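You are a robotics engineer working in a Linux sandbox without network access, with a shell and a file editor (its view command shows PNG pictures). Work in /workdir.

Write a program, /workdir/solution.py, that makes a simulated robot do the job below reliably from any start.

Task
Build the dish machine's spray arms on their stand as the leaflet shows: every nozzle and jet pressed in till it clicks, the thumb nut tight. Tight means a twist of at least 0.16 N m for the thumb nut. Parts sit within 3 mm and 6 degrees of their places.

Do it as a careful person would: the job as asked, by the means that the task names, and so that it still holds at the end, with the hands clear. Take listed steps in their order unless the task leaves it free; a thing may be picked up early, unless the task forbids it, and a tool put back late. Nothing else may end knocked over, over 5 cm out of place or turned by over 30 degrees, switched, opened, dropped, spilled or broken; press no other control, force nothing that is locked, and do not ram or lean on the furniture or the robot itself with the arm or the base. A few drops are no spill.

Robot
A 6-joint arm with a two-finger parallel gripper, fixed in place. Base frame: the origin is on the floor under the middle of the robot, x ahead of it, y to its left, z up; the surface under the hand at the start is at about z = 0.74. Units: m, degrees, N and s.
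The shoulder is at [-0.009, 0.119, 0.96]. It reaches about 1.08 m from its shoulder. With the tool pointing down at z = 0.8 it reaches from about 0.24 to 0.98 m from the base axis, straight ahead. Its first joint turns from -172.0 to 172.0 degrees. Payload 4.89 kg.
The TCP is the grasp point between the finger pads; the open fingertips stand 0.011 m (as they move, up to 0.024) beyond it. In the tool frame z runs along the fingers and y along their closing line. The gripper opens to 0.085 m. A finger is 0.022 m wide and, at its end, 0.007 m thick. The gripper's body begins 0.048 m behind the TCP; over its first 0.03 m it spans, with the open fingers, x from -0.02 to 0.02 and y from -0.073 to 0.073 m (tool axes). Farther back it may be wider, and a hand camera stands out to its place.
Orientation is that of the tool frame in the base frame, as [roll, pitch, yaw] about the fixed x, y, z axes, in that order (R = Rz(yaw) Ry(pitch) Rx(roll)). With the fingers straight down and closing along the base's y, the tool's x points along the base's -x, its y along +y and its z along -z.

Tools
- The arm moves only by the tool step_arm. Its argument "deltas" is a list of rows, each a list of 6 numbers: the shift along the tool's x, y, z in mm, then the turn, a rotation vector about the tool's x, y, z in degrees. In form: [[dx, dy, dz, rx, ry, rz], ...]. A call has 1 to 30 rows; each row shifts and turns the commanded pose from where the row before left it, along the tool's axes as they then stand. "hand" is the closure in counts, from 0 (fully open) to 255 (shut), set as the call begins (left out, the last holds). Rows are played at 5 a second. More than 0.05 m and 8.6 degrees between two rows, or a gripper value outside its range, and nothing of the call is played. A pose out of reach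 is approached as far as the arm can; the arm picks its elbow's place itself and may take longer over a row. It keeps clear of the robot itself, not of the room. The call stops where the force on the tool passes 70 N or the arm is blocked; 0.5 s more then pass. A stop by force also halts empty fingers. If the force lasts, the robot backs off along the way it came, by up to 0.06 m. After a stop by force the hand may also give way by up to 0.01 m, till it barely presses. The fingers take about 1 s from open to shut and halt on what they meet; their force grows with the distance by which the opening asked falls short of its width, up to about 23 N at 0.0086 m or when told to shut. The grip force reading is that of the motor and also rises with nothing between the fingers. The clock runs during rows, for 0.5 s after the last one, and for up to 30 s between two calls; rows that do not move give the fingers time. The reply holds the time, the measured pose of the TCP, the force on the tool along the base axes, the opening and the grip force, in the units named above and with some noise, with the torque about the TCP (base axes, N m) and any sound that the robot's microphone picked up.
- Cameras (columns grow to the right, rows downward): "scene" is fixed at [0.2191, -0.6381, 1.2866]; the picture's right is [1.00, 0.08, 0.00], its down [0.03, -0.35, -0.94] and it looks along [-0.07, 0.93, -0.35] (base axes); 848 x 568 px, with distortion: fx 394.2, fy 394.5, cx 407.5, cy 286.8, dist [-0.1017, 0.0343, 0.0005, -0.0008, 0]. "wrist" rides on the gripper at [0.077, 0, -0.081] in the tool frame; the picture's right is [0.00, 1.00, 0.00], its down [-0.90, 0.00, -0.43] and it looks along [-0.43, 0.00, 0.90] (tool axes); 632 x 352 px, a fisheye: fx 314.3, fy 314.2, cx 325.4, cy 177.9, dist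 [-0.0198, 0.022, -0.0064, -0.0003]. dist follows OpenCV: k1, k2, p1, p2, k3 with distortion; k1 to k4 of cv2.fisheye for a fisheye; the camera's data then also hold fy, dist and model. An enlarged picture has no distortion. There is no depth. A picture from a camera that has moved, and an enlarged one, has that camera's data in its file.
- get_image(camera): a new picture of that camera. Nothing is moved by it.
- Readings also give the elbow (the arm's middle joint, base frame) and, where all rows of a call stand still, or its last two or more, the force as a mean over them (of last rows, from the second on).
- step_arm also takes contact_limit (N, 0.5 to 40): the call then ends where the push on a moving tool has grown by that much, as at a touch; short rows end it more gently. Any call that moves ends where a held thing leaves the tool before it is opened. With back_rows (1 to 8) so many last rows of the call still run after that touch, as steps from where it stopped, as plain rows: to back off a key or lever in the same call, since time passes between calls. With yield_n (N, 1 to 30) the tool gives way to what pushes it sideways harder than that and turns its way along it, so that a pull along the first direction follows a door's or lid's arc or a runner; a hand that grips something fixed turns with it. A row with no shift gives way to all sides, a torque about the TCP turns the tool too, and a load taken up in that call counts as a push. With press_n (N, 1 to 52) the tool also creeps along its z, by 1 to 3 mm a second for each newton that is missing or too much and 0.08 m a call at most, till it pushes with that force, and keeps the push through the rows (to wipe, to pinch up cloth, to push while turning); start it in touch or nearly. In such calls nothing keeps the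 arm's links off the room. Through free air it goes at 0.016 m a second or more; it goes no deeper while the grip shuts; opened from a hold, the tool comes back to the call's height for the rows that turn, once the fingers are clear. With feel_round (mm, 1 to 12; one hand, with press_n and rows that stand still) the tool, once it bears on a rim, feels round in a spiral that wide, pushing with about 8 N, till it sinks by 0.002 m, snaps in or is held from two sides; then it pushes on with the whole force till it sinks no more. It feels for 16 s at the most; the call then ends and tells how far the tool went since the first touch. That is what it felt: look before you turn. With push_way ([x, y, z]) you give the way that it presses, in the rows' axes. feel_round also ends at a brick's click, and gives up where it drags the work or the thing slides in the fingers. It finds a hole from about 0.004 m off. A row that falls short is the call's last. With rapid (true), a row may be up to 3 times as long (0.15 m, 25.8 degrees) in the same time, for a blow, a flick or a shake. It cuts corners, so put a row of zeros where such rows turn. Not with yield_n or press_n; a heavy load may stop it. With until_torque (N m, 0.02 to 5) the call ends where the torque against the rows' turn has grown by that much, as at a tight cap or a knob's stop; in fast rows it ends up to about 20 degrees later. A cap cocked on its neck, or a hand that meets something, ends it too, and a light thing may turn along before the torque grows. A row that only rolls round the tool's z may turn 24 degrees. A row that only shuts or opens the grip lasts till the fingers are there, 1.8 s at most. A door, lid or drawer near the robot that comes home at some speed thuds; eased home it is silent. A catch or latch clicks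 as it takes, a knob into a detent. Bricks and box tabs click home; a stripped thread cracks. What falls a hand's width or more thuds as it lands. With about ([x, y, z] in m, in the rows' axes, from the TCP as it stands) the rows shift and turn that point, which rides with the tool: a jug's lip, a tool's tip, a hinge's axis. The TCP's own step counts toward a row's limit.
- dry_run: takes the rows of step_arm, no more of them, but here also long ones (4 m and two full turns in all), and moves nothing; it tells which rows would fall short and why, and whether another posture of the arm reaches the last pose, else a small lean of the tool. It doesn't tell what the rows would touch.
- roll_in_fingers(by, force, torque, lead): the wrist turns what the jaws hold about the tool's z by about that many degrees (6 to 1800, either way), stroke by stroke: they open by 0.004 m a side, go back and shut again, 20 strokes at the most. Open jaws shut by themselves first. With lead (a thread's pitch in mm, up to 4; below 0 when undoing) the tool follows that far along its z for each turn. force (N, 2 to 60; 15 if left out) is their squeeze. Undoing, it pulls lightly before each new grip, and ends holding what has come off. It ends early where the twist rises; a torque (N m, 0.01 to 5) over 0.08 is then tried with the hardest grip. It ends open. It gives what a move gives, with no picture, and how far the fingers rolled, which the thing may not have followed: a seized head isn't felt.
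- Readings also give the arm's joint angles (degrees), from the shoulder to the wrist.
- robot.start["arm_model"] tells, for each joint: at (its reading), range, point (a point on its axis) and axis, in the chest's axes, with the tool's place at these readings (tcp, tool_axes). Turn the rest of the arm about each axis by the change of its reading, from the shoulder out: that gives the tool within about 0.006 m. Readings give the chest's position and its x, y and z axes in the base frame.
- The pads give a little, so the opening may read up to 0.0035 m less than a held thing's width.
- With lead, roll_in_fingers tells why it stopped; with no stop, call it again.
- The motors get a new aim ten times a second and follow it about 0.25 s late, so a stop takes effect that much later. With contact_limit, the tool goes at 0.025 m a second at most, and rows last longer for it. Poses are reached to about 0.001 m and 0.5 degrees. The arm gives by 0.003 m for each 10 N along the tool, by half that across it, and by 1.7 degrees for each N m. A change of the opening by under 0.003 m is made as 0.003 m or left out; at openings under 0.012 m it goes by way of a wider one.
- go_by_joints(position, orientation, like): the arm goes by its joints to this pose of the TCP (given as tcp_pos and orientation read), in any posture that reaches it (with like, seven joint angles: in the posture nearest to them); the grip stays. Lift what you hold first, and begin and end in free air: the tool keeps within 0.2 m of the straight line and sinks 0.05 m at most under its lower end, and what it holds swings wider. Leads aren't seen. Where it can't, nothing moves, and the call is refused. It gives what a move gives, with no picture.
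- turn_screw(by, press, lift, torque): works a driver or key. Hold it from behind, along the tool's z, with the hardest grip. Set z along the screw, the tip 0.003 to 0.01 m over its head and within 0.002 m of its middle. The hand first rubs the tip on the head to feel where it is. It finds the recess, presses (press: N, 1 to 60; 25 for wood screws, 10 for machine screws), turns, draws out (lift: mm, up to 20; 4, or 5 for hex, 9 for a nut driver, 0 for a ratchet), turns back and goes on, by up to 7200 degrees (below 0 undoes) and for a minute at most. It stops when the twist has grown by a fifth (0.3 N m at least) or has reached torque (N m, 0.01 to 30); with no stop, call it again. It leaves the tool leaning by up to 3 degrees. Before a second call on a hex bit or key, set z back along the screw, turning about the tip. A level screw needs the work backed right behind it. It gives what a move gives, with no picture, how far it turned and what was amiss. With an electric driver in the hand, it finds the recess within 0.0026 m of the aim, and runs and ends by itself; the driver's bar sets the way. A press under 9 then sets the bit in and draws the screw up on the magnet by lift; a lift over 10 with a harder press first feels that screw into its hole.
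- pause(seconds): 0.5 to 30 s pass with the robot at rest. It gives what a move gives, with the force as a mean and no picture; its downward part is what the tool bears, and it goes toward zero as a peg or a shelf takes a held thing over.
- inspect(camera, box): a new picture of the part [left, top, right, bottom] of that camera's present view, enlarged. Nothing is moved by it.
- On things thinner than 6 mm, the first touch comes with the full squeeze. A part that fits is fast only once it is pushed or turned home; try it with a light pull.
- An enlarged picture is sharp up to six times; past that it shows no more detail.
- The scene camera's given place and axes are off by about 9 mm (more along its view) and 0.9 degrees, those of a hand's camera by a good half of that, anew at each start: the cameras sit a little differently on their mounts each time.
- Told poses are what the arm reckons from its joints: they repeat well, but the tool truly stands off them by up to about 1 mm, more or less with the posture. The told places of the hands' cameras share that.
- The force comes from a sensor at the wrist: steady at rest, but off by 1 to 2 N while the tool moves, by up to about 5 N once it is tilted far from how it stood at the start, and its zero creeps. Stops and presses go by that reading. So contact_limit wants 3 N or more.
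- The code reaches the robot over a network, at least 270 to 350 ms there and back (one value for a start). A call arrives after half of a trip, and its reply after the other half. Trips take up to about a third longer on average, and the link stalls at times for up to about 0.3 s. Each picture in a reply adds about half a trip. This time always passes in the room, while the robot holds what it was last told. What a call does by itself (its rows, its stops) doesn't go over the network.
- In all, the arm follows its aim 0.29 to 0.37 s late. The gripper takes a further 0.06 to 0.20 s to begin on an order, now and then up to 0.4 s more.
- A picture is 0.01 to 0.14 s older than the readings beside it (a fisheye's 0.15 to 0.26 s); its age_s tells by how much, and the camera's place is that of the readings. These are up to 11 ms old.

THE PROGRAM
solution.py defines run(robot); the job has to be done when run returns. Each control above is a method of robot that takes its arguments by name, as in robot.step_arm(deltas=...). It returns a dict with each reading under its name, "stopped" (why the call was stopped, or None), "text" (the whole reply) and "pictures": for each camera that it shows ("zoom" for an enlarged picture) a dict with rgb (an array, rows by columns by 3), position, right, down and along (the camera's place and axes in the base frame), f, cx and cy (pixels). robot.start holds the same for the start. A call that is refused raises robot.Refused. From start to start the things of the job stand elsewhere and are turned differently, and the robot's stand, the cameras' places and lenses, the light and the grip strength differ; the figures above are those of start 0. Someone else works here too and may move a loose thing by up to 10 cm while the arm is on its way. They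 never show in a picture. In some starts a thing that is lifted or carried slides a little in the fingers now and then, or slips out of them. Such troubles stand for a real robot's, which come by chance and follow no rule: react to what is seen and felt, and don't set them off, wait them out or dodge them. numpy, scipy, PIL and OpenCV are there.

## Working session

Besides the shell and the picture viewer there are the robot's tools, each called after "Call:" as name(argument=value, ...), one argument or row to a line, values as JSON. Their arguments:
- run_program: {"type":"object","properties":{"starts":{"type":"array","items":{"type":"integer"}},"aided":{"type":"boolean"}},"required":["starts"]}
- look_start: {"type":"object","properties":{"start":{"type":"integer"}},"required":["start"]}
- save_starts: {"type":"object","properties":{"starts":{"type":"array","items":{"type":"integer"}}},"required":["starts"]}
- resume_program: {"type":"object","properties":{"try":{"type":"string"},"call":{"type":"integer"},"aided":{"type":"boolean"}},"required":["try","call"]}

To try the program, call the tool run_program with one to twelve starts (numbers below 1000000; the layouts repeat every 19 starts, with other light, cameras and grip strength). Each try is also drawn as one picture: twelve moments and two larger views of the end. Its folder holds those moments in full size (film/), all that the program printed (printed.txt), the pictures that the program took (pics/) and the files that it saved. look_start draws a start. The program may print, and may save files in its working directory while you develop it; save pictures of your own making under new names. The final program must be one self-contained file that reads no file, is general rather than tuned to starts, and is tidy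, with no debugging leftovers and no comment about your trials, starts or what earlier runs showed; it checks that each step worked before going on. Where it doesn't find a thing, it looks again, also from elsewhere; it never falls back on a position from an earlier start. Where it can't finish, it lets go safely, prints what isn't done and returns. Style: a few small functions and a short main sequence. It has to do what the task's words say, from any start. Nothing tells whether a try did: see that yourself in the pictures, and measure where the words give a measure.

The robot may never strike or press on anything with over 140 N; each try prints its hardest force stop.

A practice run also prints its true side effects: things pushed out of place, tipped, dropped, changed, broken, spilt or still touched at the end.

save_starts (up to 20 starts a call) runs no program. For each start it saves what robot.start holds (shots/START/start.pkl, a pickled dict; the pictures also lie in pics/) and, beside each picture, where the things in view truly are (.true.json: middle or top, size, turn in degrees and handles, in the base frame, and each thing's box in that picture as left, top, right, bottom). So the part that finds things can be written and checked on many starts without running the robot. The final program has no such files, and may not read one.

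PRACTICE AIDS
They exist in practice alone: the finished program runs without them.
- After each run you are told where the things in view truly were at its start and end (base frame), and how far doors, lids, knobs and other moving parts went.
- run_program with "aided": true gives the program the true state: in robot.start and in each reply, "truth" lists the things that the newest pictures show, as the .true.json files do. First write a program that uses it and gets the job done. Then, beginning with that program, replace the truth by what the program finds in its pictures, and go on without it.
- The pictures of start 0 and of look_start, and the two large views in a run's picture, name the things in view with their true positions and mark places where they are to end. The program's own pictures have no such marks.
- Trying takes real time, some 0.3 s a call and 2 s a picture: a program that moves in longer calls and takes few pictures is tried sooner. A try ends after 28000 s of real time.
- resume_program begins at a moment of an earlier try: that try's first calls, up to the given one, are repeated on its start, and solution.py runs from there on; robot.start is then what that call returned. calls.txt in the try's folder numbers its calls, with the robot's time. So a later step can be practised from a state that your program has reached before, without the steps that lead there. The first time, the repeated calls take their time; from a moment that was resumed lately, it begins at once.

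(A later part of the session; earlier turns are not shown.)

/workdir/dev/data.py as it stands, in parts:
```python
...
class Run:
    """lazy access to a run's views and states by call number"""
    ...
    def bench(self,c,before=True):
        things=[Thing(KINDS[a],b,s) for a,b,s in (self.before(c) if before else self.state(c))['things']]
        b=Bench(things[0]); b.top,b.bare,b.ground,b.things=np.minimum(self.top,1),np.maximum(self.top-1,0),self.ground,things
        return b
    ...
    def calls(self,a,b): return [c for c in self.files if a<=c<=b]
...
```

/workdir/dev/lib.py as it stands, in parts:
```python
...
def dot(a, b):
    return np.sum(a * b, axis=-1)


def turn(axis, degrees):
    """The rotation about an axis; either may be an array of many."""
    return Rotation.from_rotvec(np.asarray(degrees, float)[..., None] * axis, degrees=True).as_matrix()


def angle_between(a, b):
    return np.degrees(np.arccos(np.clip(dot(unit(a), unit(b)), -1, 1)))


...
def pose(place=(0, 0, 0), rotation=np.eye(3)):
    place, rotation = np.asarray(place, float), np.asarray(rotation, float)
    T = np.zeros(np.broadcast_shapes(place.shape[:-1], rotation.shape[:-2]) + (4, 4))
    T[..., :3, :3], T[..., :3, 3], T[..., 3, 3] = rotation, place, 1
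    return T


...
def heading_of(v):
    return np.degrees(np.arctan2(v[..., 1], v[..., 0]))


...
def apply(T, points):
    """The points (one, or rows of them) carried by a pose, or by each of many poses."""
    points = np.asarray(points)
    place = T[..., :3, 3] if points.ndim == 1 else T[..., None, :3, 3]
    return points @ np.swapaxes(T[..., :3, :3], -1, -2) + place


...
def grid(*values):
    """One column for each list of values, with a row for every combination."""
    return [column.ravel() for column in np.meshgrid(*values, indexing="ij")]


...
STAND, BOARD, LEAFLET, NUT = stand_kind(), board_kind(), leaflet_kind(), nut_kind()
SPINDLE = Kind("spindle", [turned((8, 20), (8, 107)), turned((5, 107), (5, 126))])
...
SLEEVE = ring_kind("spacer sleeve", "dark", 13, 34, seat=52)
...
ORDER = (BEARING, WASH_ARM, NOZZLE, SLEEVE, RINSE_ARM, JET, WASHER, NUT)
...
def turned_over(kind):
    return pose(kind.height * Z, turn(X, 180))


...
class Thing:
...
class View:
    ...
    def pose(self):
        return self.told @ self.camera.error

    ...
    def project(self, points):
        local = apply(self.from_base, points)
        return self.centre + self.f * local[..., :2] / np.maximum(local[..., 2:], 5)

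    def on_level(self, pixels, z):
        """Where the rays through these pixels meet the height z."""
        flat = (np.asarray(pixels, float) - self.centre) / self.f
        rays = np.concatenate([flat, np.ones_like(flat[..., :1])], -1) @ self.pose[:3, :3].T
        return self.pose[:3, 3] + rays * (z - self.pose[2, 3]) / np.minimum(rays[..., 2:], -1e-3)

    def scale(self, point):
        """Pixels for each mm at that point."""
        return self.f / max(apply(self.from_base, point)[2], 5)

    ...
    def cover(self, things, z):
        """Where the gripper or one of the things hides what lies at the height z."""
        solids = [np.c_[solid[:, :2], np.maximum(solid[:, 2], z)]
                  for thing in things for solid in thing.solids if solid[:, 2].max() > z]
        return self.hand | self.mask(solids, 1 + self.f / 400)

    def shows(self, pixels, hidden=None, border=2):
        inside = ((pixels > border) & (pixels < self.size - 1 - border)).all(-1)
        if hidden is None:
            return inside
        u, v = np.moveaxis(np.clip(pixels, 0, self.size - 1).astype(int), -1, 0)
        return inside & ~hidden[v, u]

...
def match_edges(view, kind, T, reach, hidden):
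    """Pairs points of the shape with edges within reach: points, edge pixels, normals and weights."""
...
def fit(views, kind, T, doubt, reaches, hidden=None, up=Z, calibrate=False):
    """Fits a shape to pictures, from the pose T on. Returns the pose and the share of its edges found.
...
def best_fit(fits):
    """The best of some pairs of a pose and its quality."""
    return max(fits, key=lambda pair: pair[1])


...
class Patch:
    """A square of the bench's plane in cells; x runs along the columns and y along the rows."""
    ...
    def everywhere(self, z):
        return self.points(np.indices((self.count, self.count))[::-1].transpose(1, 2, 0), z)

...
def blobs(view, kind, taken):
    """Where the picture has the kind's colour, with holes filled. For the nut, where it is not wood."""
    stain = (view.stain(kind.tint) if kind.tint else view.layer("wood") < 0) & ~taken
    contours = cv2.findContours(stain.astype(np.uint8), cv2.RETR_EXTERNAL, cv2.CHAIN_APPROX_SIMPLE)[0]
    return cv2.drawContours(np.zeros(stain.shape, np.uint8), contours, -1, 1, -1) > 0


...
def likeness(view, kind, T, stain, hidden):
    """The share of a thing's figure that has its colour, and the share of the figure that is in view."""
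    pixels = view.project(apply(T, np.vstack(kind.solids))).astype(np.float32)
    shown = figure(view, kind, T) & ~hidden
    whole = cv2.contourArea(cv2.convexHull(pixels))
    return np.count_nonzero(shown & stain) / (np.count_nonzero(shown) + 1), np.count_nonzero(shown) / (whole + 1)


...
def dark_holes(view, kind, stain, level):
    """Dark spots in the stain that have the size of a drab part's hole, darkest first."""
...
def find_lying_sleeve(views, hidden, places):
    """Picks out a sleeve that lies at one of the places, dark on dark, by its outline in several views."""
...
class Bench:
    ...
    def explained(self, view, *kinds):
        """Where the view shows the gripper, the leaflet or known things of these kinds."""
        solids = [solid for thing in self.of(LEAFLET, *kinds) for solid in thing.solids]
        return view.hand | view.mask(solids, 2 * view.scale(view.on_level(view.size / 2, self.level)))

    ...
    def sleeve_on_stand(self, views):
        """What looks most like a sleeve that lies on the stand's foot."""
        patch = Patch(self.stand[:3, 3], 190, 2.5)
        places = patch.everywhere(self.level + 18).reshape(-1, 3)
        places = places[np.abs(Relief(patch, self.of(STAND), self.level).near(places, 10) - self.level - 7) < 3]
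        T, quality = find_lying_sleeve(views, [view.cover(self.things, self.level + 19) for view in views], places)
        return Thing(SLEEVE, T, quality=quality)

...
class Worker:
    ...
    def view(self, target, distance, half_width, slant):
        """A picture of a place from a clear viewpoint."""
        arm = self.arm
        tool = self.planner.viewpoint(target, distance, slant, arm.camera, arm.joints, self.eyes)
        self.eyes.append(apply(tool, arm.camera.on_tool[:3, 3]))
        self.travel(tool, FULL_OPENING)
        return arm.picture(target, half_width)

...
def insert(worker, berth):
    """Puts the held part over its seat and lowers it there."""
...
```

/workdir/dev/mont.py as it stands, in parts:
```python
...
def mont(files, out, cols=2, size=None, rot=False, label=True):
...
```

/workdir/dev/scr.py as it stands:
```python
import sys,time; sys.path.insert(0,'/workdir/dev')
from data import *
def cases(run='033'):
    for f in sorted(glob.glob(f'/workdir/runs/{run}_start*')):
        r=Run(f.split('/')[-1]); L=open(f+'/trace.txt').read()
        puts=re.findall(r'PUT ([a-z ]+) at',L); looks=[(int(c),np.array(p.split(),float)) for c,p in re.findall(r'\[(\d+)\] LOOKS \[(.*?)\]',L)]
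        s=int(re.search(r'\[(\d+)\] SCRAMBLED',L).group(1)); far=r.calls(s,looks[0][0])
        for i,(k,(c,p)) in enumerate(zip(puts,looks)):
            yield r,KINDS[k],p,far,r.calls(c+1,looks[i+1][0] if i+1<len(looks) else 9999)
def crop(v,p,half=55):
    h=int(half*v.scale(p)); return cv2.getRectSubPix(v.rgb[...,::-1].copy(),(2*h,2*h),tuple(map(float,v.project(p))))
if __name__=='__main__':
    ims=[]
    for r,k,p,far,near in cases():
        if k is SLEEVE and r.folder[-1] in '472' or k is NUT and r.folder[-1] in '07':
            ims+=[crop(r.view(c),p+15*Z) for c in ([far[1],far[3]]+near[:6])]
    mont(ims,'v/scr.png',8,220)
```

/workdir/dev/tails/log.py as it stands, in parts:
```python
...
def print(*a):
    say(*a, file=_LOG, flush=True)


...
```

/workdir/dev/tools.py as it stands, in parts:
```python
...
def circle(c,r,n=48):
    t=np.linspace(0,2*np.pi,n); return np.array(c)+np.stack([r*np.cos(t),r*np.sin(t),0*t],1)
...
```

Call:
run_program(
  starts=[0,2,4,7,8,12,15,17],
)

```text
start 0: the program ran to its end; ended at 3235 s after 1110 calls; force stops 0; side effects: none; picture: runs/038_start0/film.png
truly, at the start (base frame, m): wash arm middle [0.582, 0.525, 0.751], turned -16.0 degrees; rinse arm middle [0.269, 0.591, 0.748], turned -135.0 degrees; thrust bearing middle [0.547, 0.293, 0.748], turned 2.0 degrees; spacer sleeve middle [0.813, 0.435, 0.757], turned 3.0 degrees; top washer middle [0.587, 0.135, 0.744], turned -27.0 degrees; wash nozzle middle [0.742, 0.285, 0.75], turned 115.0 degrees; wash nozzle middle [0.788, -0.046, 0.75], turned 56.0 degrees; wash nozzle middle [0.83, 0.009, 0.75], turned 51.0 degrees; wash nozzle middle [0.903, 0.276, 0.75], turned -95.0 degrees; wash nozzle middle [0.64, 0.152, 0.75], turned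 -23.0 degrees; wash nozzle middle [0.756, 0.245, 0.75], turned -70.0 degrees; rinse jet middle [0.723, 0.03, 0.756], turned 62.0 degrees; rinse jet middle [0.704, 0.355, 0.748], turned -150.0 degrees; rinse jet middle [0.849, 0.082, 0.756], turned 56.0 degrees; rinse jet middle [0.812, 0.133, 0.756], turned -140.0 degrees; thumb nut middle [0.919, 0.017, 0.749], turned -94.0 degrees
truly, at the end (base frame, m): wash arm middle [0.58, 0.368, 0.781], turned 135.0 degrees; rinse arm middle [0.58, 0.368, 0.834], turned -135.0 degrees; thrust bearing middle [0.579, 0.368, 0.765], turned 4.0 degrees; spacer sleeve middle [0.58, 0.368, 0.809], turned 168.0 degrees; top washer middle [0.58, 0.368, 0.847], turned -29.0 degrees; wash nozzle middle [0.648, 0.301, 0.795], turned 44.0 degrees; wash nozzle middle [0.545, 0.403, 0.796], turned 102.0 degrees; wash nozzle middle [0.513, 0.435, 0.795], turned 75.0 degrees; wash nozzle middle [0.68, 0.269, 0.795], turned 117.0 degrees; wash nozzle middle [0.616, 0.333, 0.795], turned -16.0 degrees; wash nozzle middle [0.481, 0.467, 0.795], turned 92.0 degrees; rinse jet middle [0.542, 0.33, 0.846], turned -16.0 degrees; rinse jet middle [0.512, 0.301, 0.846], turned -31.0 degrees; rinse jet middle [0.618, 0.407, 0.846], turned -15.0 degrees; rinse jet middle [0.648, 0.436, 0.846], turned -151.0 degrees; thumb nut middle [0.518, 0.384, 0.759], turned 27.0 degrees
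put thumb nut at stand [55.2 24.4  6. ] base [523.6 390.1 747.3]
put spacer sleeve at stand [-114.5   19.5    6. ] base [647.2 273.6 747.3]
done 15 troubles 8 | Stopped, as the thumb nut could not be fitted. Not done: thumb nut.

start 2: the program ran to its end; ended at 2924 s after 1097 calls; force stops 0; side effects: none; picture: runs/038_start2/film.png
truly, at the start (base frame, m): wash arm middle [0.445, 0.454, 0.751], turned -21.0 degrees; rinse arm middle [0.222, 0.583, 0.748], turned 70.0 degrees; thrust bearing middle [0.548, 0.039, 0.745], turned 5.0 degrees; spacer sleeve middle [0.838, -0.109, 0.753], turned -138.0 degrees; top washer middle [0.467, 0.081, 0.744], turned -61.0 degrees; wash nozzle middle [0.978, 0.06, 0.75], turned 156.0 degrees; wash nozzle middle [0.646, -0.19, 0.75], turned -157.0 degrees; wash nozzle middle [0.637, 0.072, 0.75], turned 58.0 degrees; wash nozzle middle [0.953, -0.001, 0.75], turned 153.0 degrees; wash nozzle middle [0.54, -0.087, 0.75], turned 11.0 degrees; wash nozzle middle [0.72, -0.079, 0.75], turned -88.0 degrees; rinse jet middle [0.679, 0.308, 0.748], turned 39.0 degrees; rinse jet middle [0.903, -0.028, 0.748], turned -32.0 degrees; rinse jet middle [0.585, 0.132, 0.754], turned -124.0 degrees; rinse jet middle [0.526, -0.048, 0.748], turned 109.0 degrees; thumb nut middle [0.683, -0.002, 0.757], turned 128.0 degrees
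truly, at the end (base frame, m): 
put thumb nut at stand [ 21.2 -73.9   6. ] base [546.3 293.9 747. ]
put spacer sleeve at stand [134.2   4.2   6. ] base [411.2 318.5 747. ]
done 8 troubles 5 | Stopped, as the spacer sleeve could not be fitted. Not done: spacer sleeve, rinse arm, rinse jet, top washer, thumb nut.

start 4: the program ran to its end; ended at 2125 s after 809 calls; force stops 0; side effects: none; picture: runs/038_start4/film.png
truly, at the start (base frame, m): wash arm middle [0.332, 0.485, 0.751], turned 45.0 degrees; rinse arm middle [0.204, 0.607, 0.748], turned 92.0 degrees; thrust bearing middle [0.407, 0.209, 0.752], turned 74.0 degrees; spacer sleeve middle [0.668, 0.277, 0.757], turned -87.0 degrees; top washer middle [0.562, -0.085, 0.744], turned -67.0 degrees; wash nozzle middle [0.627, -0.031, 0.758], turned -14.0 degrees; wash nozzle middle [0.559, 0.285, 0.75], turned 167.0 degrees; wash nozzle middle [0.753, 0.217, 0.753], turned 57.0 degrees; wash nozzle middle [0.41, 0.057, 0.75], turned 1.0 degrees; wash nozzle middle [0.819, 0.191, 0.75], turned 24.0 degrees; wash nozzle middle [0.664, -0.006, 0.758], turned -85.0 degrees; rinse jet middle [0.484, 0.349, 0.748], turned 172.0 degrees; rinse jet middle [0.675, 0.205, 0.748], turned -95.0 degrees; rinse jet middle [0.842, 0.113, 0.748], turned -115.0 degrees; rinse jet middle [0.494, -0.014, 0.748], turned -179.0 degrees; thumb nut middle [0.736, -0.1, 0.749], turned -130.0 degrees
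truly, at the end (base frame, m): wash arm middle [0.473, 0.261, 0.781], turned 135.0 degrees; rinse arm middle [0.474, 0.263, 0.834], turned 45.0 degrees; spacer sleeve middle [0.474, 0.262, 0.809], turned -30.0 degrees; top washer middle [0.474, 0.262, 0.847], turned -39.0 degrees; wash nozzle middle [0.438, 0.297, 0.795], turned 91.0 degrees; wash nozzle middle [0.54, 0.194, 0.795], turned 30.0 degrees; wash nozzle middle [0.572, 0.162, 0.796], turned -120.0 degrees; wash nozzle middle [0.374, 0.36, 0.795], turned 48.0 degrees; wash nozzle middle [0.509, 0.226, 0.795], turned 0.0 degrees; wash nozzle middle [0.406, 0.328, 0.795], turned -164.0 degrees; rinse jet middle [0.436, 0.224, 0.846], turned 13.0 degrees; rinse jet middle [0.406, 0.195, 0.846], turned -84.0 degrees; rinse jet middle [0.542, 0.331, 0.846], turned -51.0 degrees; rinse jet middle [0.512, 0.301, 0.846], turned -40.0 degrees; thumb nut middle [0.474, 0.262, 0.861], turned -76.0 degrees
put thumb nut at stand [-213.   -35.2    8.1] base [650.1 134.8 749.7]
put spacer sleeve at stand [-126.8   -7.9    6. ] base [569.9 176.7 747.6]
done 16 troubles 1 | The spray arms are built.

start 7: the program ran to its end; ended at 3294 s after 1113 calls; force stops 0; side effects: none; picture: runs/038_start7/film.png
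truly, at the start (base frame, m): wash arm middle [0.322, 0.208, 0.751], turned 124.0 degrees; rinse arm middle [0.283, 0.516, 0.748], turned 100.0 degrees; thrust bearing middle [0.454, 0.035, 0.745], turned 115.0 degrees; spacer sleeve middle [0.658, 0.207, 0.757], turned -19.0 degrees; top washer middle [0.712, 0.123, 0.744], turned 108.0 degrees; wash nozzle middle [0.83, 0.001, 0.758], turned -80.0 degrees; wash nozzle middle [0.774, 0.226, 0.75], turned -180.0 degrees; wash nozzle middle [0.62, 0.131, 0.756], turned 124.0 degrees; wash nozzle middle [0.679, 0.03, 0.75], turned -128.0 degrees; wash nozzle middle [0.568, -0.094, 0.75], turned 140.0 degrees; wash nozzle middle [0.566, 0.004, 0.75], turned -140.0 degrees; rinse jet middle [0.735, 0.212, 0.748], turned 1.0 degrees; rinse jet middle [0.864, 0.113, 0.749], turned 11.0 degrees; rinse jet middle [0.585, 0.064, 0.748], turned 57.0 degrees; rinse jet middle [0.833, -0.138, 0.748], turned -71.0 degrees; thumb nut middle [0.739, -0.232, 0.749], turned 108.0 degrees
truly, at the end (base frame, m): wash arm middle [0.544, 0.191, 0.781], turned 135.0 degrees; rinse arm middle [0.545, 0.192, 0.834], turned -135.0 degrees; thrust bearing middle [0.544, 0.191, 0.765], turned 122.0 degrees; spacer sleeve middle [0.545, 0.192, 0.809], turned 59.0 degrees; top washer middle [0.544, 0.191, 0.847], turned 98.0 degrees; wash nozzle middle [0.643, 0.091, 0.795], turned -78.0 degrees; wash nozzle middle [0.446, 0.29, 0.795], turned 45.0 degrees; wash nozzle middle [0.477, 0.258, 0.795], turned 60.0 degrees; wash nozzle middle [0.509, 0.226, 0.795], turned 150.0 degrees; wash nozzle middle [0.611, 0.123, 0.795], turned 30.0 degrees; wash nozzle middle [0.58, 0.155, 0.796], turned 3.0 degrees; rinse jet middle [0.477, 0.124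, 0.846], turned -30.0 degrees; rinse jet middle [0.613, 0.259, 0.846], turned 32.0 degrees; rinse jet middle [0.583, 0.23, 0.846], turned -20.0 degrees; rinse jet middle [0.506, 0.154, 0.846], turned -69.0 degrees; thumb nut middle [0.466, 0.223, 0.758], turned 91.0 degrees
put thumb nut at stand [78.5 27.5  6. ] base [470.2 226.7 747.1]
put spacer sleeve at stand [-23.  -29.6   8. ] base [582.3 195.4 749.1]
done 15 troubles 6 | Stopped, as the thumb nut could not be fitted. Not done: thumb nut.

start 8: the program ran to its end; ended at 4652 s after 1466 calls; force stops 0; side effects: none; picture: runs/038_start8/film.png
truly, at the start (base frame, m): wash arm middle [0.434, 0.435, 0.751], turned -178.0 degrees; rinse arm middle [0.286, 0.656, 0.748], turned 83.0 degrees; thrust bearing middle [0.593, 0.029, 0.745], turned 136.0 degrees; spacer sleeve middle [0.528, 0.059, 0.757], turned -167.0 degrees; top washer middle [0.691, 0.397, 0.744], turned -96.0 degrees; wash nozzle middle [0.724, -0.131, 0.75], turned 73.0 degrees; wash nozzle middle [0.717, 0.341, 0.75], turned -26.0 degrees; wash nozzle middle [0.801, -0.103, 0.75], turned 157.0 degrees; wash nozzle middle [0.465, 0.141, 0.75], turned 1.0 degrees; wash nozzle middle [0.749, 0.159, 0.75], turned -175.0 degrees; wash nozzle middle [0.641, -0.107, 0.75], turned 95.0 degrees; rinse jet middle [0.518, 0.141, 0.748], turned 31.0 degrees; rinse jet middle [0.55, 0.125, 0.748], turned -150.0 degrees; rinse jet middle [0.588, -0.039, 0.748], turned 13.0 degrees; rinse jet middle [0.639, 0.104, 0.748], turned 0.0 degrees; thumb nut middle [0.811, 0.237, 0.749], turned 169.0 degrees
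truly, at the end (base frame, m): wash arm middle [0.544, 0.262, 0.781], turned -45.0 degrees; rinse arm middle [0.286, 0.656, 0.748], turned 83.0 degrees; spacer sleeve middle [0.564, 0.302, 0.758], turned 39.0 degrees; top washer middle [0.691, 0.397, 0.744], turned -96.0 degrees; wash nozzle middle [0.508, 0.297, 0.795], turned 86.0 degrees; wash nozzle middle [0.611, 0.194, 0.795], turned -16.0 degrees; wash nozzle middle [0.476, 0.329, 0.795], turned 179.0 degrees; wash nozzle middle [0.643, 0.163, 0.795], turned -31.0 degrees; wash nozzle middle [0.445, 0.36, 0.795], turned -135.0 degrees; wash nozzle middle [0.579, 0.226, 0.795], turned 3.0 degrees; rinse jet middle [0.41, 0.559, 0.748], turned 110.0 degrees; rinse jet middle [0.55, 0.125, 0.748], turned -150.0 degrees; rinse jet middle [0.588, -0.039, 0.748], turned 13.0 degrees; rinse jet middle [0.696, 0.247, 0.748], turned 50.0 degrees; thumb nut middle [0.499, 0.169, 0.757], turned -159.0 degrees
put thumb nut at stand [-16.8  84.7   6. ] base [495.8 190.  746.5]
put spacer sleeve at stand [ 13.5 -37.2   8. ] base [560.4 297.8 748.5]
done 8 troubles 12 | Stopped, as the spacer sleeve could not be fitted. Not done: spacer sleeve, rinse arm, rinse jet, top washer, thumb nut.

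start 12: the program ran to its end; ended at 3088 s after 1159 calls; force stops 0; side effects: none; picture: runs/038_start12/film.png
truly, at the start (base frame, m): wash arm middle [0.486, 0.425, 0.751], turned 42.0 degrees; rinse arm middle [0.51, 0.599, 0.748], turned -116.0 degrees; thrust bearing middle [0.729, -0.132, 0.745], turned -77.0 degrees; spacer sleeve middle [0.776, 0.168, 0.757], turned -57.0 degrees; top washer middle [0.837, 0.251, 0.744], turned 157.0 degrees; wash nozzle middle [1.003, 0.107, 0.75], turned 179.0 degrees; wash nozzle middle [0.88, -0.08, 0.75], turned 111.0 degrees; wash nozzle middle [0.659, -0.07, 0.75], turned 8.0 degrees; wash nozzle middle [1.016, 0.029, 0.75], turned -68.0 degrees; wash nozzle middle [0.863, -0.038, 0.758], turned 11.0 degrees; wash nozzle middle [0.59, 0.139, 0.75], turned 101.0 degrees; rinse jet middle [0.852, -0.136, 0.748], turned 83.0 degrees; rinse jet middle [0.749, 0.273, 0.748], turned -138.0 degrees; rinse jet middle [0.904, 0.227, 0.748], turned 94.0 degrees; rinse jet middle [0.602, -0.015, 0.748], turned 99.0 degrees; thumb nut middle [0.657, 0.104, 0.749], turned -103.0 degrees
truly, at the end (base frame, m): wash arm middle [0.616, 0.261, 0.782], turned -45.0 degrees; rinse arm middle [0.51, 0.599, 0.748], turned -116.0 degrees; thrust bearing middle [0.615, 0.261, 0.765], turned -148.0 degrees; spacer sleeve middle [0.71, 0.197, 0.759], turned 131.0 degrees; top washer middle [0.837, 0.251, 0.744], turned 157.0 degrees; wash nozzle middle [0.715, 0.163, 0.797], turned 60.0 degrees; wash nozzle middle [0.549, 0.328, 0.796], turned 78.0 degrees; wash nozzle middle [0.651, 0.226, 0.796], turned -16.0 degrees; wash nozzle middle [0.683, 0.195, 0.796], turned -33.0 degrees; wash nozzle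 middle [0.517, 0.36, 0.796], turned 19.0 degrees; wash nozzle middle [0.58, 0.297, 0.796], turned 91.0 degrees; rinse jet middle [0.852, -0.136, 0.748], turned 83.0 degrees; rinse jet middle [0.359, 0.558, 0.748], turned -90.0 degrees; rinse jet middle [0.904, 0.227, 0.748], turned 94.0 degrees; rinse jet middle [0.602, -0.015, 0.748], turned 99.0 degrees; thumb nut middle [0.24, 0.606, 0.749], turned -150.0 degrees
put thumb nut at stand [61.4 23.2  6. ] base [556.5 288.9 747.7]
put spacer sleeve at stand [-114.2  -18.6    6. ] base [710.2 194.2 747.7]
done 8 troubles 6 | Stopped, as the spacer sleeve could not be fitted. Not done: spacer sleeve, rinse arm, rinse jet, top washer, thumb nut.

start 15: the program ran to its end; ended at 2040 s after 745 calls; force stops 0; side effects: none; picture: runs/038_start15/film.png
truly, at the start (base frame, m): wash arm middle [0.639, 0.358, 0.751], turned 115.0 degrees; rinse arm middle [0.243, 0.577, 0.748], turned 14.0 degrees; thrust bearing middle [0.616, -0.079, 0.745], turned -10.0 degrees; spacer sleeve middle [0.573, -0.019, 0.757], turned -170.0 degrees; top washer middle [0.38, 0.246, 0.744], turned 150.0 degrees; wash nozzle middle [0.793, -0.014, 0.75], turned -33.0 degrees; wash nozzle middle [0.805, -0.061, 0.75], turned -25.0 degrees; wash nozzle middle [0.846, 0.078, 0.758], turned 44.0 degrees; wash nozzle middle [0.577, 0.06, 0.75], turned 46.0 degrees; wash nozzle middle [0.542, 0.142, 0.75], turned -66.0 degrees; wash nozzle middle [0.897, 0.201, 0.75], turned -99.0 degrees; rinse jet middle [0.913, 0.082, 0.748], turned -11.0 degrees; rinse jet middle [0.541, 0.25, 0.754], turned 27.0 degrees; rinse jet middle [0.912, 0.159, 0.748], turned -101.0 degrees; rinse jet middle [0.506, 0.161, 0.748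], turned -28.0 degrees; thumb nut middle [0.714, 0.065, 0.757], turned -51.0 degrees
truly, at the end (base frame, m): wash arm middle [0.508, 0.297, 0.781], turned 135.0 degrees; rinse arm middle [0.509, 0.298, 0.834], turned 45.0 degrees; thrust bearing middle [0.51, 0.296, 0.765], turned -76.0 degrees; spacer sleeve middle [0.509, 0.297, 0.809], turned -60.0 degrees; top washer middle [0.509, 0.297, 0.847], turned 144.0 degrees; wash nozzle middle [0.544, 0.262, 0.796], turned 0.0 degrees; wash nozzle middle [0.441, 0.364, 0.795], turned 57.0 degrees; wash nozzle middle [0.473, 0.332, 0.795], turned 76.0 degrees; wash nozzle middle [0.607, 0.198, 0.796], turned -121.0 degrees; wash nozzle middle [0.409, 0.396, 0.795], turned 32.0 degrees; wash nozzle middle [0.576, 0.23, 0.795], turned -67.0 degrees; rinse jet middle [0.471, 0.26, 0.846], turned -31.0 degrees; rinse jet middle [0.547, 0.336, 0.846], turned 1.0 degrees; rinse jet middle [0.577, 0.366, 0.846], turned -60.0 degrees; rinse jet middle [0.441, 0.23, 0.846], turned -44.0 degrees; thumb nut middle [0.509, 0.297, 0.861], turned 90.0 degrees
put spacer sleeve at stand [13.7 55.9  6. ] base [460.3 267.4 747. ]
done 16 troubles 4 | The spray arms are built.

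start 17: the program ran to its end; ended at 1929 s after 648 calls; force stops 0; side effects: none; picture: runs/038_start17/film.png
truly, at the start (base frame, m): wash arm middle [0.398, 0.387, 0.751], turned 37.0 degrees; rinse arm middle [0.285, 0.456, 0.748], turned -153.0 degrees; thrust bearing middle [0.614, 0.095, 0.745], turned 168.0 degrees; spacer sleeve middle [1.029, -0.01, 0.757], turned -18.0 degrees; top washer middle [0.94, 0.025, 0.752], turned -126.0 degrees; wash nozzle middle [0.477, 0.23, 0.75], turned -25.0 degrees; wash nozzle middle [0.927, -0.063, 0.75], turned -60.0 degrees; wash nozzle middle [0.622, -0.005, 0.75], turned -44.0 degrees; wash nozzle middle [0.579, 0.329, 0.75], turned -61.0 degrees; wash nozzle middle [0.73, 0.065, 0.75], turned -138.0 degrees; wash nozzle middle [0.87, 0.204, 0.75], turned -75.0 degrees; rinse jet middle [0.684, 0.077, 0.748], turned -113.0 degrees; rinse jet middle [0.897, 0.124, 0.748], turned -137.0 degrees; rinse jet middle [0.757, 0.205, 0.748], turned 37.0 degrees; rinse jet middle [0.739, 0.13, 0.748], turned 143.0 degrees; thumb nut middle [0.578, 0.043, 0.749], turned -110.0 degrees
truly, at the end (base frame, m): wash arm middle [0.579, 0.226, 0.781], turned -45.0 degrees; rinse arm middle [0.579, 0.227, 0.834], turned -135.0 degrees; spacer sleeve middle [0.579, 0.227, 0.809], turned 150.0 degrees; top washer middle [0.579, 0.226, 0.847], turned -130.0 degrees; wash nozzle middle [0.678, 0.127, 0.795], turned 117.0 degrees; wash nozzle middle [0.512, 0.293, 0.795], turned 59.0 degrees; wash nozzle middle [0.544, 0.262, 0.796], turned 94.0 degrees; wash nozzle middle [0.615, 0.191, 0.796], turned -1.0 degrees; wash nozzle middle [0.646, 0.159, 0.795], turned -78.0 degrees; wash nozzle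 middle [0.48, 0.325, 0.795], turned 31.0 degrees; rinse jet middle [0.617, 0.265, 0.846], turned -56.0 degrees; rinse jet middle [0.647, 0.295, 0.846], turned -16.0 degrees; rinse jet middle [0.511, 0.159, 0.846], turned -24.0 degrees; rinse jet middle [0.541, 0.188, 0.846], turned -135.0 degrees; thumb nut middle [0.58, 0.226, 0.861], turned 90.0 degrees
put thumb nut at stand [ 19.5 -65.9   6. ] base [612.4 286.9 747. ]
put spacer sleeve at stand [-6.7 79.8  6. ] base [528.  165.2 747. ]
done 16 troubles 0 | The spray arms are built.
```

```bash
cd /workdir; for s in 0 7; do echo "=== $s"; awk '/SCRAMBLED/{f=1} f' runs/038_start$s/trace.txt | grep -i "nut\|Setback\|survey\|Stopped" | cut -c1-170 | head -40; done
```

```text
=== 0
[295] search -> thumb nut [] lacking 1
[295] survey -> stand [580.  368.2 741.2] cam [ -0.8   6.2 -13.9] [-0.8  0.1 -0.1] counts [1, 1, 1, 1, 6, 1, 1, 4, 1, 0] cpu 276
Setback: the wash nozzle is not where it was.
Setback: the wash nozzle is no longer there.
  [709] step_arm n3 {} pos [388.3 386.  798.4] F [0.5 2.  0.3] T [-0.19, 0.09, -0.12] w 0.0 stop stopped in row 3: the held thing left the tool; the commanded pose is now
Setback: the rinse jet is not in the fingers.
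  [752] step_arm n30 {} pos [680.1 189.7 812.2] F [ 0.6 -0.8  0. ] T [0.14, 0.07, 0.06] w 0.0 stop stopped in row 22: the held thing left the tool; the commanded pose is 
Setback: the arm was stopped in row 22: the held thing left the tool; the commanded pose is now the measured one.
[912] search -> thumb nut [] lacking 1
Setback: no loose thumb nut was found.
[917] height_over_seat -> thumb nut None
[1011] search -> thumb nut [] lacking 1
Setback: no loose thumb nut was found.
[1016] height_over_seat -> thumb nut None
[1108] search -> thumb nut [] lacking 1
Setback: no loose thumb nut was found.
Stopped, as the thumb nut could not be fitted. Not done: thumb nut.
=== 7
[268] search -> thumb nut [] lacking 1
[268] survey -> stand [545.1 190.6 741.1] cam [-5.4 -2.3  7.2] [0.  0.2 0.6] counts [1, 1, 1, 1, 6, 1, 1, 4, 1, 0] cpu 263
Setback: the spacer sleeve is no longer there.
  [543] step_arm n3 {} pos [829.9   7.3 810.6] F [ 0.5 -0.2 -0.2] T [0.03, 0.08, -0.02] w 0.0 stop stopped in row 3: the held thing left the tool; the commanded pose is n
Setback: the wash nozzle is not in the fingers.
[672] search -> thumb nut [] lacking 1
[910] search -> thumb nut [] lacking 1
Setback: no loose thumb nut was found.
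[915] height_over_seat -> thumb nut None
[1011] search -> thumb nut [] lacking 1
Setback: no loose thumb nut was found.
[1016] height_over_seat -> thumb nut None
[1111] search -> thumb nut [] lacking 1
Setback: no loose thumb nut was found.
Stopped, as the thumb nut could not be fitted. Not done: thumb nut.
```

```bash
cd /workdir && for s in 2 8 12; do echo "=== $s"; awk '/SCRAMBLED/{f=1} f' runs/038_start$s/trace.txt | grep -i "sleeve\|Setback\|survey\|Stopped" | cut -c1-170 | head -34; done
```

```text
=== 2
[275] search -> spacer sleeve [] lacking 1
[275] survey -> stand [509.1 226.8 741.2] cam [ 0.1 -4.2  5.7] [ 0.1 -0.2  0.1] counts [1, 1, 1, 1, 6, 0, 1, 4, 1, 1] cpu 176
[700] search -> spacer sleeve [] lacking 1
Setback: no loose spacer sleeve was found.
[705] height_over_seat -> spacer sleeve None
Setback: the spacer sleeve is no longer there.
[764] height_over_seat -> spacer sleeve None
[806] search -> spacer sleeve [] lacking 1
[921] search -> spacer sleeve [] lacking 1
Setback: no loose spacer sleeve was found.
[926] height_over_seat -> spacer sleeve None
[984] search -> spacer sleeve [] lacking 1
[1095] search -> spacer sleeve [] lacking 1
Setback: no loose spacer sleeve was found.
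Stopped, as the spacer sleeve could not be fitted. Not done: spacer sleeve, rinse arm, rinse jet, top washer, thumb nut.
=== 8
[131] survey -> stand [543.7 261.8 740.4] cam [ 0.7 -1.  -2.3] [-0.1 -0.1 -0.6] counts [1, 1, 1, 1, 6, 1, 1, 4, 1, 1] cpu 127
  [175] step_arm n3 {} pos [501.7 192.  801.7] F [0.7 0.2 0.1] T [-0.02, 0.1, -0.02] w 0.0 stop stopped in row 3: the held thing left the tool; the commanded pose is now 
Setback: the thumb nut is not in the fingers.
Setback: the spacer sleeve is no longer there.
[277] search -> spacer sleeve [] lacking 1
Setback: the spacer sleeve is no longer there.
[413] search -> spacer sleeve [] lacking 1
Setback: the spacer sleeve is no longer there.
  [587] step_arm n19 {} pos [560.1 431.3 854.7] F [ 0.5  0.1 -0.1] T [0.01, 0.07, -0.01] w 0.0 stop stopped in row 15: the held thing left the tool; the commanded pose is
     text: joints allow a turn about the tool's z of: [150.0, -190.0] | heard: thud | stopped in row 15: the held thing left the tool; the commanded pose is now the measu
Setback: the arm was stopped in row 15: the held thing left the tool; the commanded pose is now the measured one.
Setback: the spacer sleeve is no longer there.
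[670] height_over_seat -> spacer sleeve None
[719] search -> spacer sleeve [] lacking 1
[828] search -> spacer sleeve [] lacking 1
Setback: no loose spacer sleeve was found.
[833] height_over_seat -> spacer sleeve None
Setback: the spacer sleeve is no longer there.
[922] height_over_seat -> spacer sleeve None
[982] search -> spacer sleeve [] lacking 1
Setback: the spacer sleeve is no longer there.
[1099] height_over_seat -> spacer sleeve None
Setback: the spacer sleeve is no longer there.
[1201] search -> spacer sleeve [] lacking 1
[1312] search -> spacer sleeve [] lacking 1
Setback: no loose spacer sleeve was found.
[1317] height_over_seat -> spacer sleeve None
[1464] search -> spacer sleeve [] lacking 1
Setback: no loose spacer sleeve was found.
Stopped, as the spacer sleeve could not be fitted. Not done: spacer sleeve, rinse arm, rinse jet, top washer, thumb nut.
=== 12
[243] search -> spacer sleeve [] lacking 1
[243] survey -> stand [616.3 261.8 741.8] cam [-4.8  2.4 -4.4] [-0.3  0.5  0.4] counts [1, 1, 1, 1, 6, 0, 1, 4, 1, 1] cpu 149
[393] search -> spacer sleeve [] lacking 1
Setback: the spacer sleeve is no longer there.
[604] height_over_seat -> spacer sleeve None
Setback: the spacer sleeve is no longer there.
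[671] search -> spacer sleeve [] lacking 1
Setback: the spacer sleeve is no longer there.
[711] height_over_seat -> spacer sleeve None
[753] search -> spacer sleeve [] lacking 1
[856] search -> spacer sleeve [] lacking 1
Setback: no loose spacer sleeve was found.
[861] height_over_seat -> spacer sleeve None
[926] search -> spacer sleeve [] lacking 1
[1041] search -> spacer sleeve [] lacking 1
Setback: no loose spacer sleeve was found.
[1046] height_over_seat -> spacer sleeve None
[1157] search -> spacer sleeve [] lacking 1
Setback: no loose spacer sleeve was found.
Stopped, as the spacer sleeve could not be fitted. Not done: spacer sleeve, rinse arm, rinse jet, top washer, thumb nut.
```

```bash
cd /workdir && cat > /tmp/f38.py <<'E'
import sys; sys.path.insert(0,'/workdir/dev')
from scr import *
ims=[]
for name,p,a,b in (('038_start0',(518,384,760),120,295),('038_start7',(466,223,759),120,268),('038_start2',(411,318,760),120,275),('038_start8',(564,302,759),120,420),('038_start12',(710,197,760),120,243)):
    r=Run(name); p=np.array(p,float); L=[]
    for c in r.calls(a,b):
        v=r.view(c)
        if v.shows(v.project(p),v.hand,30) and v.scale(p)>1.4: L.append((c,v))
    print(name,[c for c,v in L])
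    L=L[-8:] if len(L)<12 else [L[i] for i in np.linspace(3,len(L)-1,8).astype(int)]
    for c,v in L:
        im=cv2.resize(crop(v,p,45),(200,200)); cv2.putText(im,str(c),(5,20),0,0.6,(0,0,255),2); ims.append(im)
    ims+=[np.zeros((200,200,3),np.uint8)]*(8-len(L))
mont(ims,'v/f38.png',8,200)
E
python3 /tmp/f38.py
```

```text
038_start0 [120, 142, 164, 166, 168, 170, 172, 180, 186, 188, 190, 192, 194, 196, 198, 208, 211, 216, 218]
038_start7 [154, 156, 158, 160, 162, 182, 192]
038_start2 [162, 166, 168, 170, 200, 210, 220]
038_start8 [129, 131, 178, 182, 184, 186, 188, 190, 192, 194, 196, 214, 224, 226, 228, 231, 233, 237, 243, 245, 247, 249, 251, 253, 255, 269, 272, 296, 310, 312, 314, 316, 318, 332, 345, 350, 360, 362, 364, 366, 369, 371, 373, 377, 379, 381, 383, 385, 387, 389, 391, 393, 407]
038_start12 [121, 133, 135, 139, 141, 143, 145, 147, 151, 153, 155, 157, 175, 177]
```

View /workdir/v/f38.png

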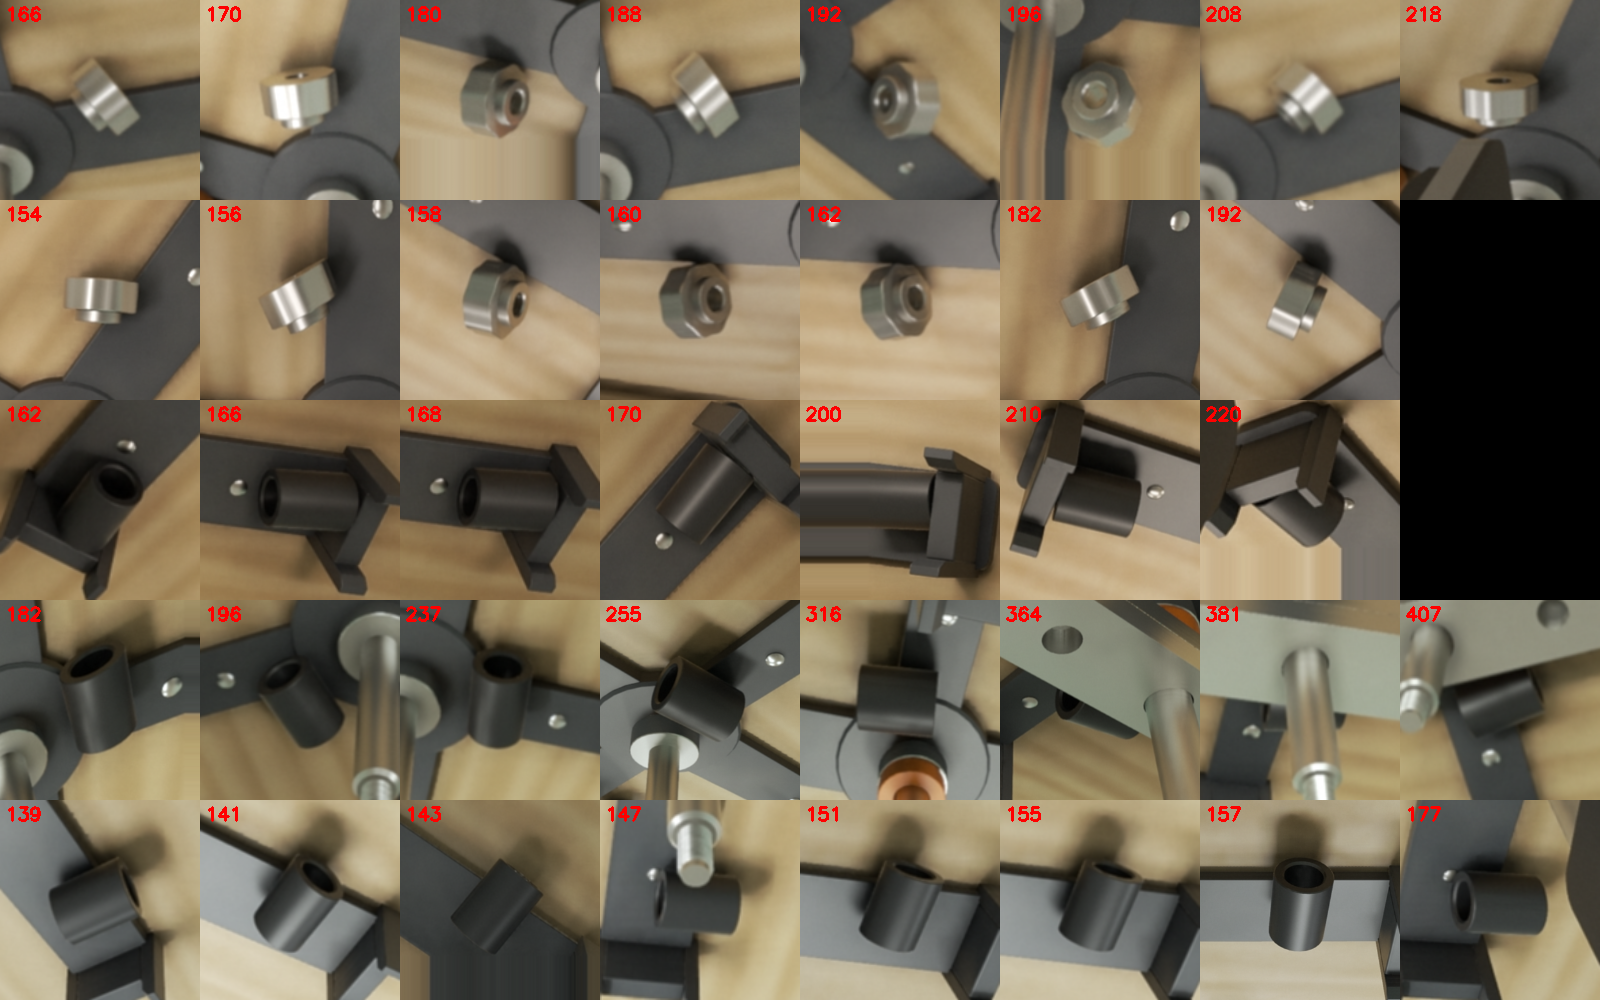

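```bash
cd /workdir && cat > /tmp/g38.py <<'E'
import sys; sys.path.insert(0,'/workdir/dev')
from scr import *
for name,p,cs in (('038_start0',(518,384,760),(170,180,192,196,218)),('038_start7',(466,223,759),(158,160,192))):
    r=Run(name); p=np.array(p,float)
    for c in cs:
        v=r.view(c); b=r.bench(300); b.things=[t for t in b.things if t.kind is not NUT and not t.seated]
        stain=blobs(v,NUT,b.explained(v,SPINDLE,*ORDER))
        hs=[(i,px) for i,px in enumerate(dark_holes(v,NUT,stain,b.level)) if np.linalg.norm((v.on_level(px,p[2])-p)[:2])<22]
        hidden=v.cover(b.things,b.level+18); s=''
        for i,px in hs:
            top=18*Z; h,t=grid(np.arange(0,360,40),(85,)); tipped=pose(v.on_level(px,b.level+18),turn(Z,h)@turn(Y,t))@pose(-top)
            for G in (tipped,tipped@turned_over(NUT)):
                T,q=best_fit(fit([v],NUT,g,(4,0.5,8,15),(4,2,1.2),[hidden]) for g in G)
                s+=f' [{i}] q {q:.2f} like {np.round(likeness(v,NUT,T,stain,hidden),2).tolist()} e {np.linalg.norm(apply(T,NUT.middle)-p):.0f};'
        print(name,c,f'{v.scale(p):.1f}',s)
for name,p,a,z in (('038_start2',(411,318,760),150,215),('038_start12',(710,197,760),130,180)):
    r=Run(name); p=np.array(p,float); b=r.bench(z+100); cs=r.calls(a,z)
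    c0=apply(b.stand,15*Z)
    S=[c for c in cs if np.linalg.norm(r.view(c).project(c0)-r.view(c).size/2)<60 and 1.4<r.view(c).scale(c0)<1.9]
    print(name,S,[ (round(heading_of(r.view(c).pose[:3,3]-c0)),round(angle_between(r.view(c).pose[:3,3]-c0,Z))) for c in S])
    b.things=[t for t in b.things if t.kind is not SLEEVE and not t.seated]
    t=b.sleeve_on_stand([r.view(c) for c in S[-5:]]); print(t.middle,t.quality,t.axis)
E
python3 /tmp/g38.py; awk '/SCRAMBLED/{f=1} f' runs/038_start12/trace.txt | head -12 | cut -c1-150;  awk '/SCRAMBLED/{f=1} f' runs/038_start8/trace.txt | head -30 | cut -c1-150
```

```text
038_start0 170 1.9  [8] q 0.30 like [0.99, 0.34] e 27; [8] q 0.24 like [0.03, 0.33] e 19;
038_start0 180 1.9 
038_start0 192 1.5  [4] q 0.39 like [0.72, 0.49] e 21; [4] q 0.43 like [0.63, 0.5] e 6;
038_start0 196 2.0 
038_start0 218 1.9 
038_start7 158 1.8  [2] q 0.44 like [0.79, 0.42] e 15; [2] q 0.34 like [0.69, 0.47] e 16;
038_start7 160 1.6 
038_start7 192 1.9 
038_start2 [162, 164, 166, 168, 170] [(-6, 31), (-66, 38), (-126, 31), (-126, 34), (174, 31)]
[581.9 288.2 757.3] 0.29689132468004537 [ 0.7  0.7 -0.1]
038_start12 [147, 149, 151, 153, 155] [(145, 30), (114, 38), (55, 30), (84, 45), (55, 30)]
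[708.7 197.1 756.8] 0.3879345461541894 [ 0.7  0.7 -0.1]
[80] SCRAMBLED
[97] sweep 
[157] sweep 
[243] search -> spacer sleeve [] lacking 1
[243] survey -> stand [616.3 261.8 741.8] cam [-4.8  2.4 -4.4] [-0.3  0.5  0.4] counts [1, 1, 1, 1, 6, 0, 1, 4, 1, 1] cpu 149
[247] examine -> rinse jet [752.2 274.4 750.3] tilt 91 q0.92
[247] set_aside rinse jet
[247] take lean 29T cost 0.3 room 10 cover 10.5
[250] measure_again -> rinse jet [751.9 274.1 751. ] tilt 92 q0.92
[257] measure_in_hand -> mid [-2.9 -0.3 19.9] slant 120.0 skew 0.1 q1.00 w15.6
[261] lay_down -> [360.3 557.8 749.8]
[265] examine -> thumb nut [545.7 257.  750.9] tilt 1 q0.97
[80] SCRAMBLED
[97] sweep 
[131] survey -> stand [543.7 261.8 740.4] cam [ 0.7 -1.  -2.3] [-0.1 -0.1 -0.6] counts [1, 1, 1, 1, 6, 1, 1, 4, 1, 1] cpu 127
[135] examine -> rinse jet [515.7 140.4 749.1] tilt 91 q0.96
[135] set_aside rinse jet
[135] take lean 14U cost 0.4 room 10 cover 11.0
[138] measure_again -> rinse jet [515.7 140.2 749. ] tilt 90 q0.96
[145] measure_in_hand -> mid [ 3.5 -0.2 22.4] slant -105.2 skew 0.2 q1.00 w15.6
[149] lay_down -> [407.7 557.8 748.4]
[153] examine -> rinse jet [636.4 104.1 749. ] tilt 89 q0.94
[153] set_aside rinse jet
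[153] take lean 6U cost 3.8 room 6 cover 9.0
[155] measure_again -> rinse jet [636.3 104.3 748.9] tilt 90 q0.94
[161] measure_in_hand -> mid [-6.5 -0.1 20.6] slant 82.6 skew -0.6 q0.95 w16.0
[165] lay_down -> [695.7 245.8 748.4]
[169] examine -> thumb nut [494.2 190.4 755.5] tilt 1 q0.94
[169] set_aside thumb nut
[169] take lean 8T cost 1.5 room 10 cover 14.0
[171] measure_again -> thumb nut [494.1 190.7 755.7] tilt 1 q0.94
  [175] step_arm n3 {} pos [501.7 192.  801.7] F [0.7 0.2 0.1] T [-0.02, 0.1, -0.02] w 0.0 stop stopped in row 3: the held thing left the tool; the co
Setback: the thumb nut is not in the fingers.
[204] sweep 
[222] search -> thumb nut [] lacking 1
Setback: the spacer sleeve is no longer there.
[259] sweep 
[277] search -> spacer sleeve [] lacking 1
[281] examine -> thrust bearing [592.2  29.7 745.6] tilt 1 q0.94
[281] take lean 44T cost 2.9 room 10 cover 7.5
[283] measure_again -> thrust bearing [592.3  29.8 745.8] tilt 1 q0.94
[289] measure_in_hand -> mid [-9.3  0.1 18.9] slant 45.0 skew -0.1 q0.98 w33.6
```

```bash
cd /workdir && cat > /tmp/h38.py <<'E'
import sys; sys.path.insert(0,'/workdir/dev')
from scr import *
ims=[]
for name,p,S,z in (('038_start12',(710,197,760),[147,149,151,153,157],280),('038_start8',(564,302,759),[182,196,237,255,226],280),('038_start2',(411,318,760),[162,164,166,170,210],300)):
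    r=Run(name); p=np.array(p,float); b=r.bench(z)
    b.things=[t for t in b.things if t.kind is not SLEEVE and not t.seated]
    views=[r.view(c) for c in S]; hidden=[v.cover(b.things,b.level+19) for v in views]
    places=Patch(p,20,2.5).everywhere(b.level+18).reshape(-1,3)
    T,q=find_lying_sleeve(views,hidden,places); t=Thing(SLEEVE,T); print(name,q,t.middle,t.axis)
    for v,h in zip(views,hidden):
        s=4 if v.scale(p)<2.5 else 2
        im=np.clip(v.rgb[...,::-1]*1.5,0,255).astype(np.uint8); im[h]//=2
        im=cv2.resize(im,None,fx=s,fy=s,interpolation=cv2.INTER_CUBIC)
        pts,edges,nrm,w=match_edges(v,SLEEVE,T,1.2,h)
        err=np.abs(dot(v.project(apply(T,pts))-edges,nrm))/max(0.4*v.scale(p),1.2)
        for (u,vv),ww,e in zip((v.project(apply(T,pts))+0.5)*s-0.5,w,err): cv2.circle(im,(int(u),int(vv)),2,(0,255,0) if ww>0.5 and e<1 else (0,0,255) if e>=1 and ww>0.3 else (255,128,0),-1)
        hh=int(32*v.scale(p)*s); ims.append(cv2.getRectSubPix(im,(2*hh,2*hh),tuple(map(float,v.project(t.middle)*s))))
mont(ims,'v/h38.png',5,300)
E
python3 /tmp/h38.py
```

```text
038_start12 0.36183624187387897 [706.2 198.  759.4] [ 0.8  0.6 -0.1]
038_start8 0.3669122094139406 [562.4 302.4 758.5] [-0.8  0.6 -0.1]
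038_start2 0.2949171992214624 [409.3 321.9 755.2] [0.9 0.5 0.1]
```

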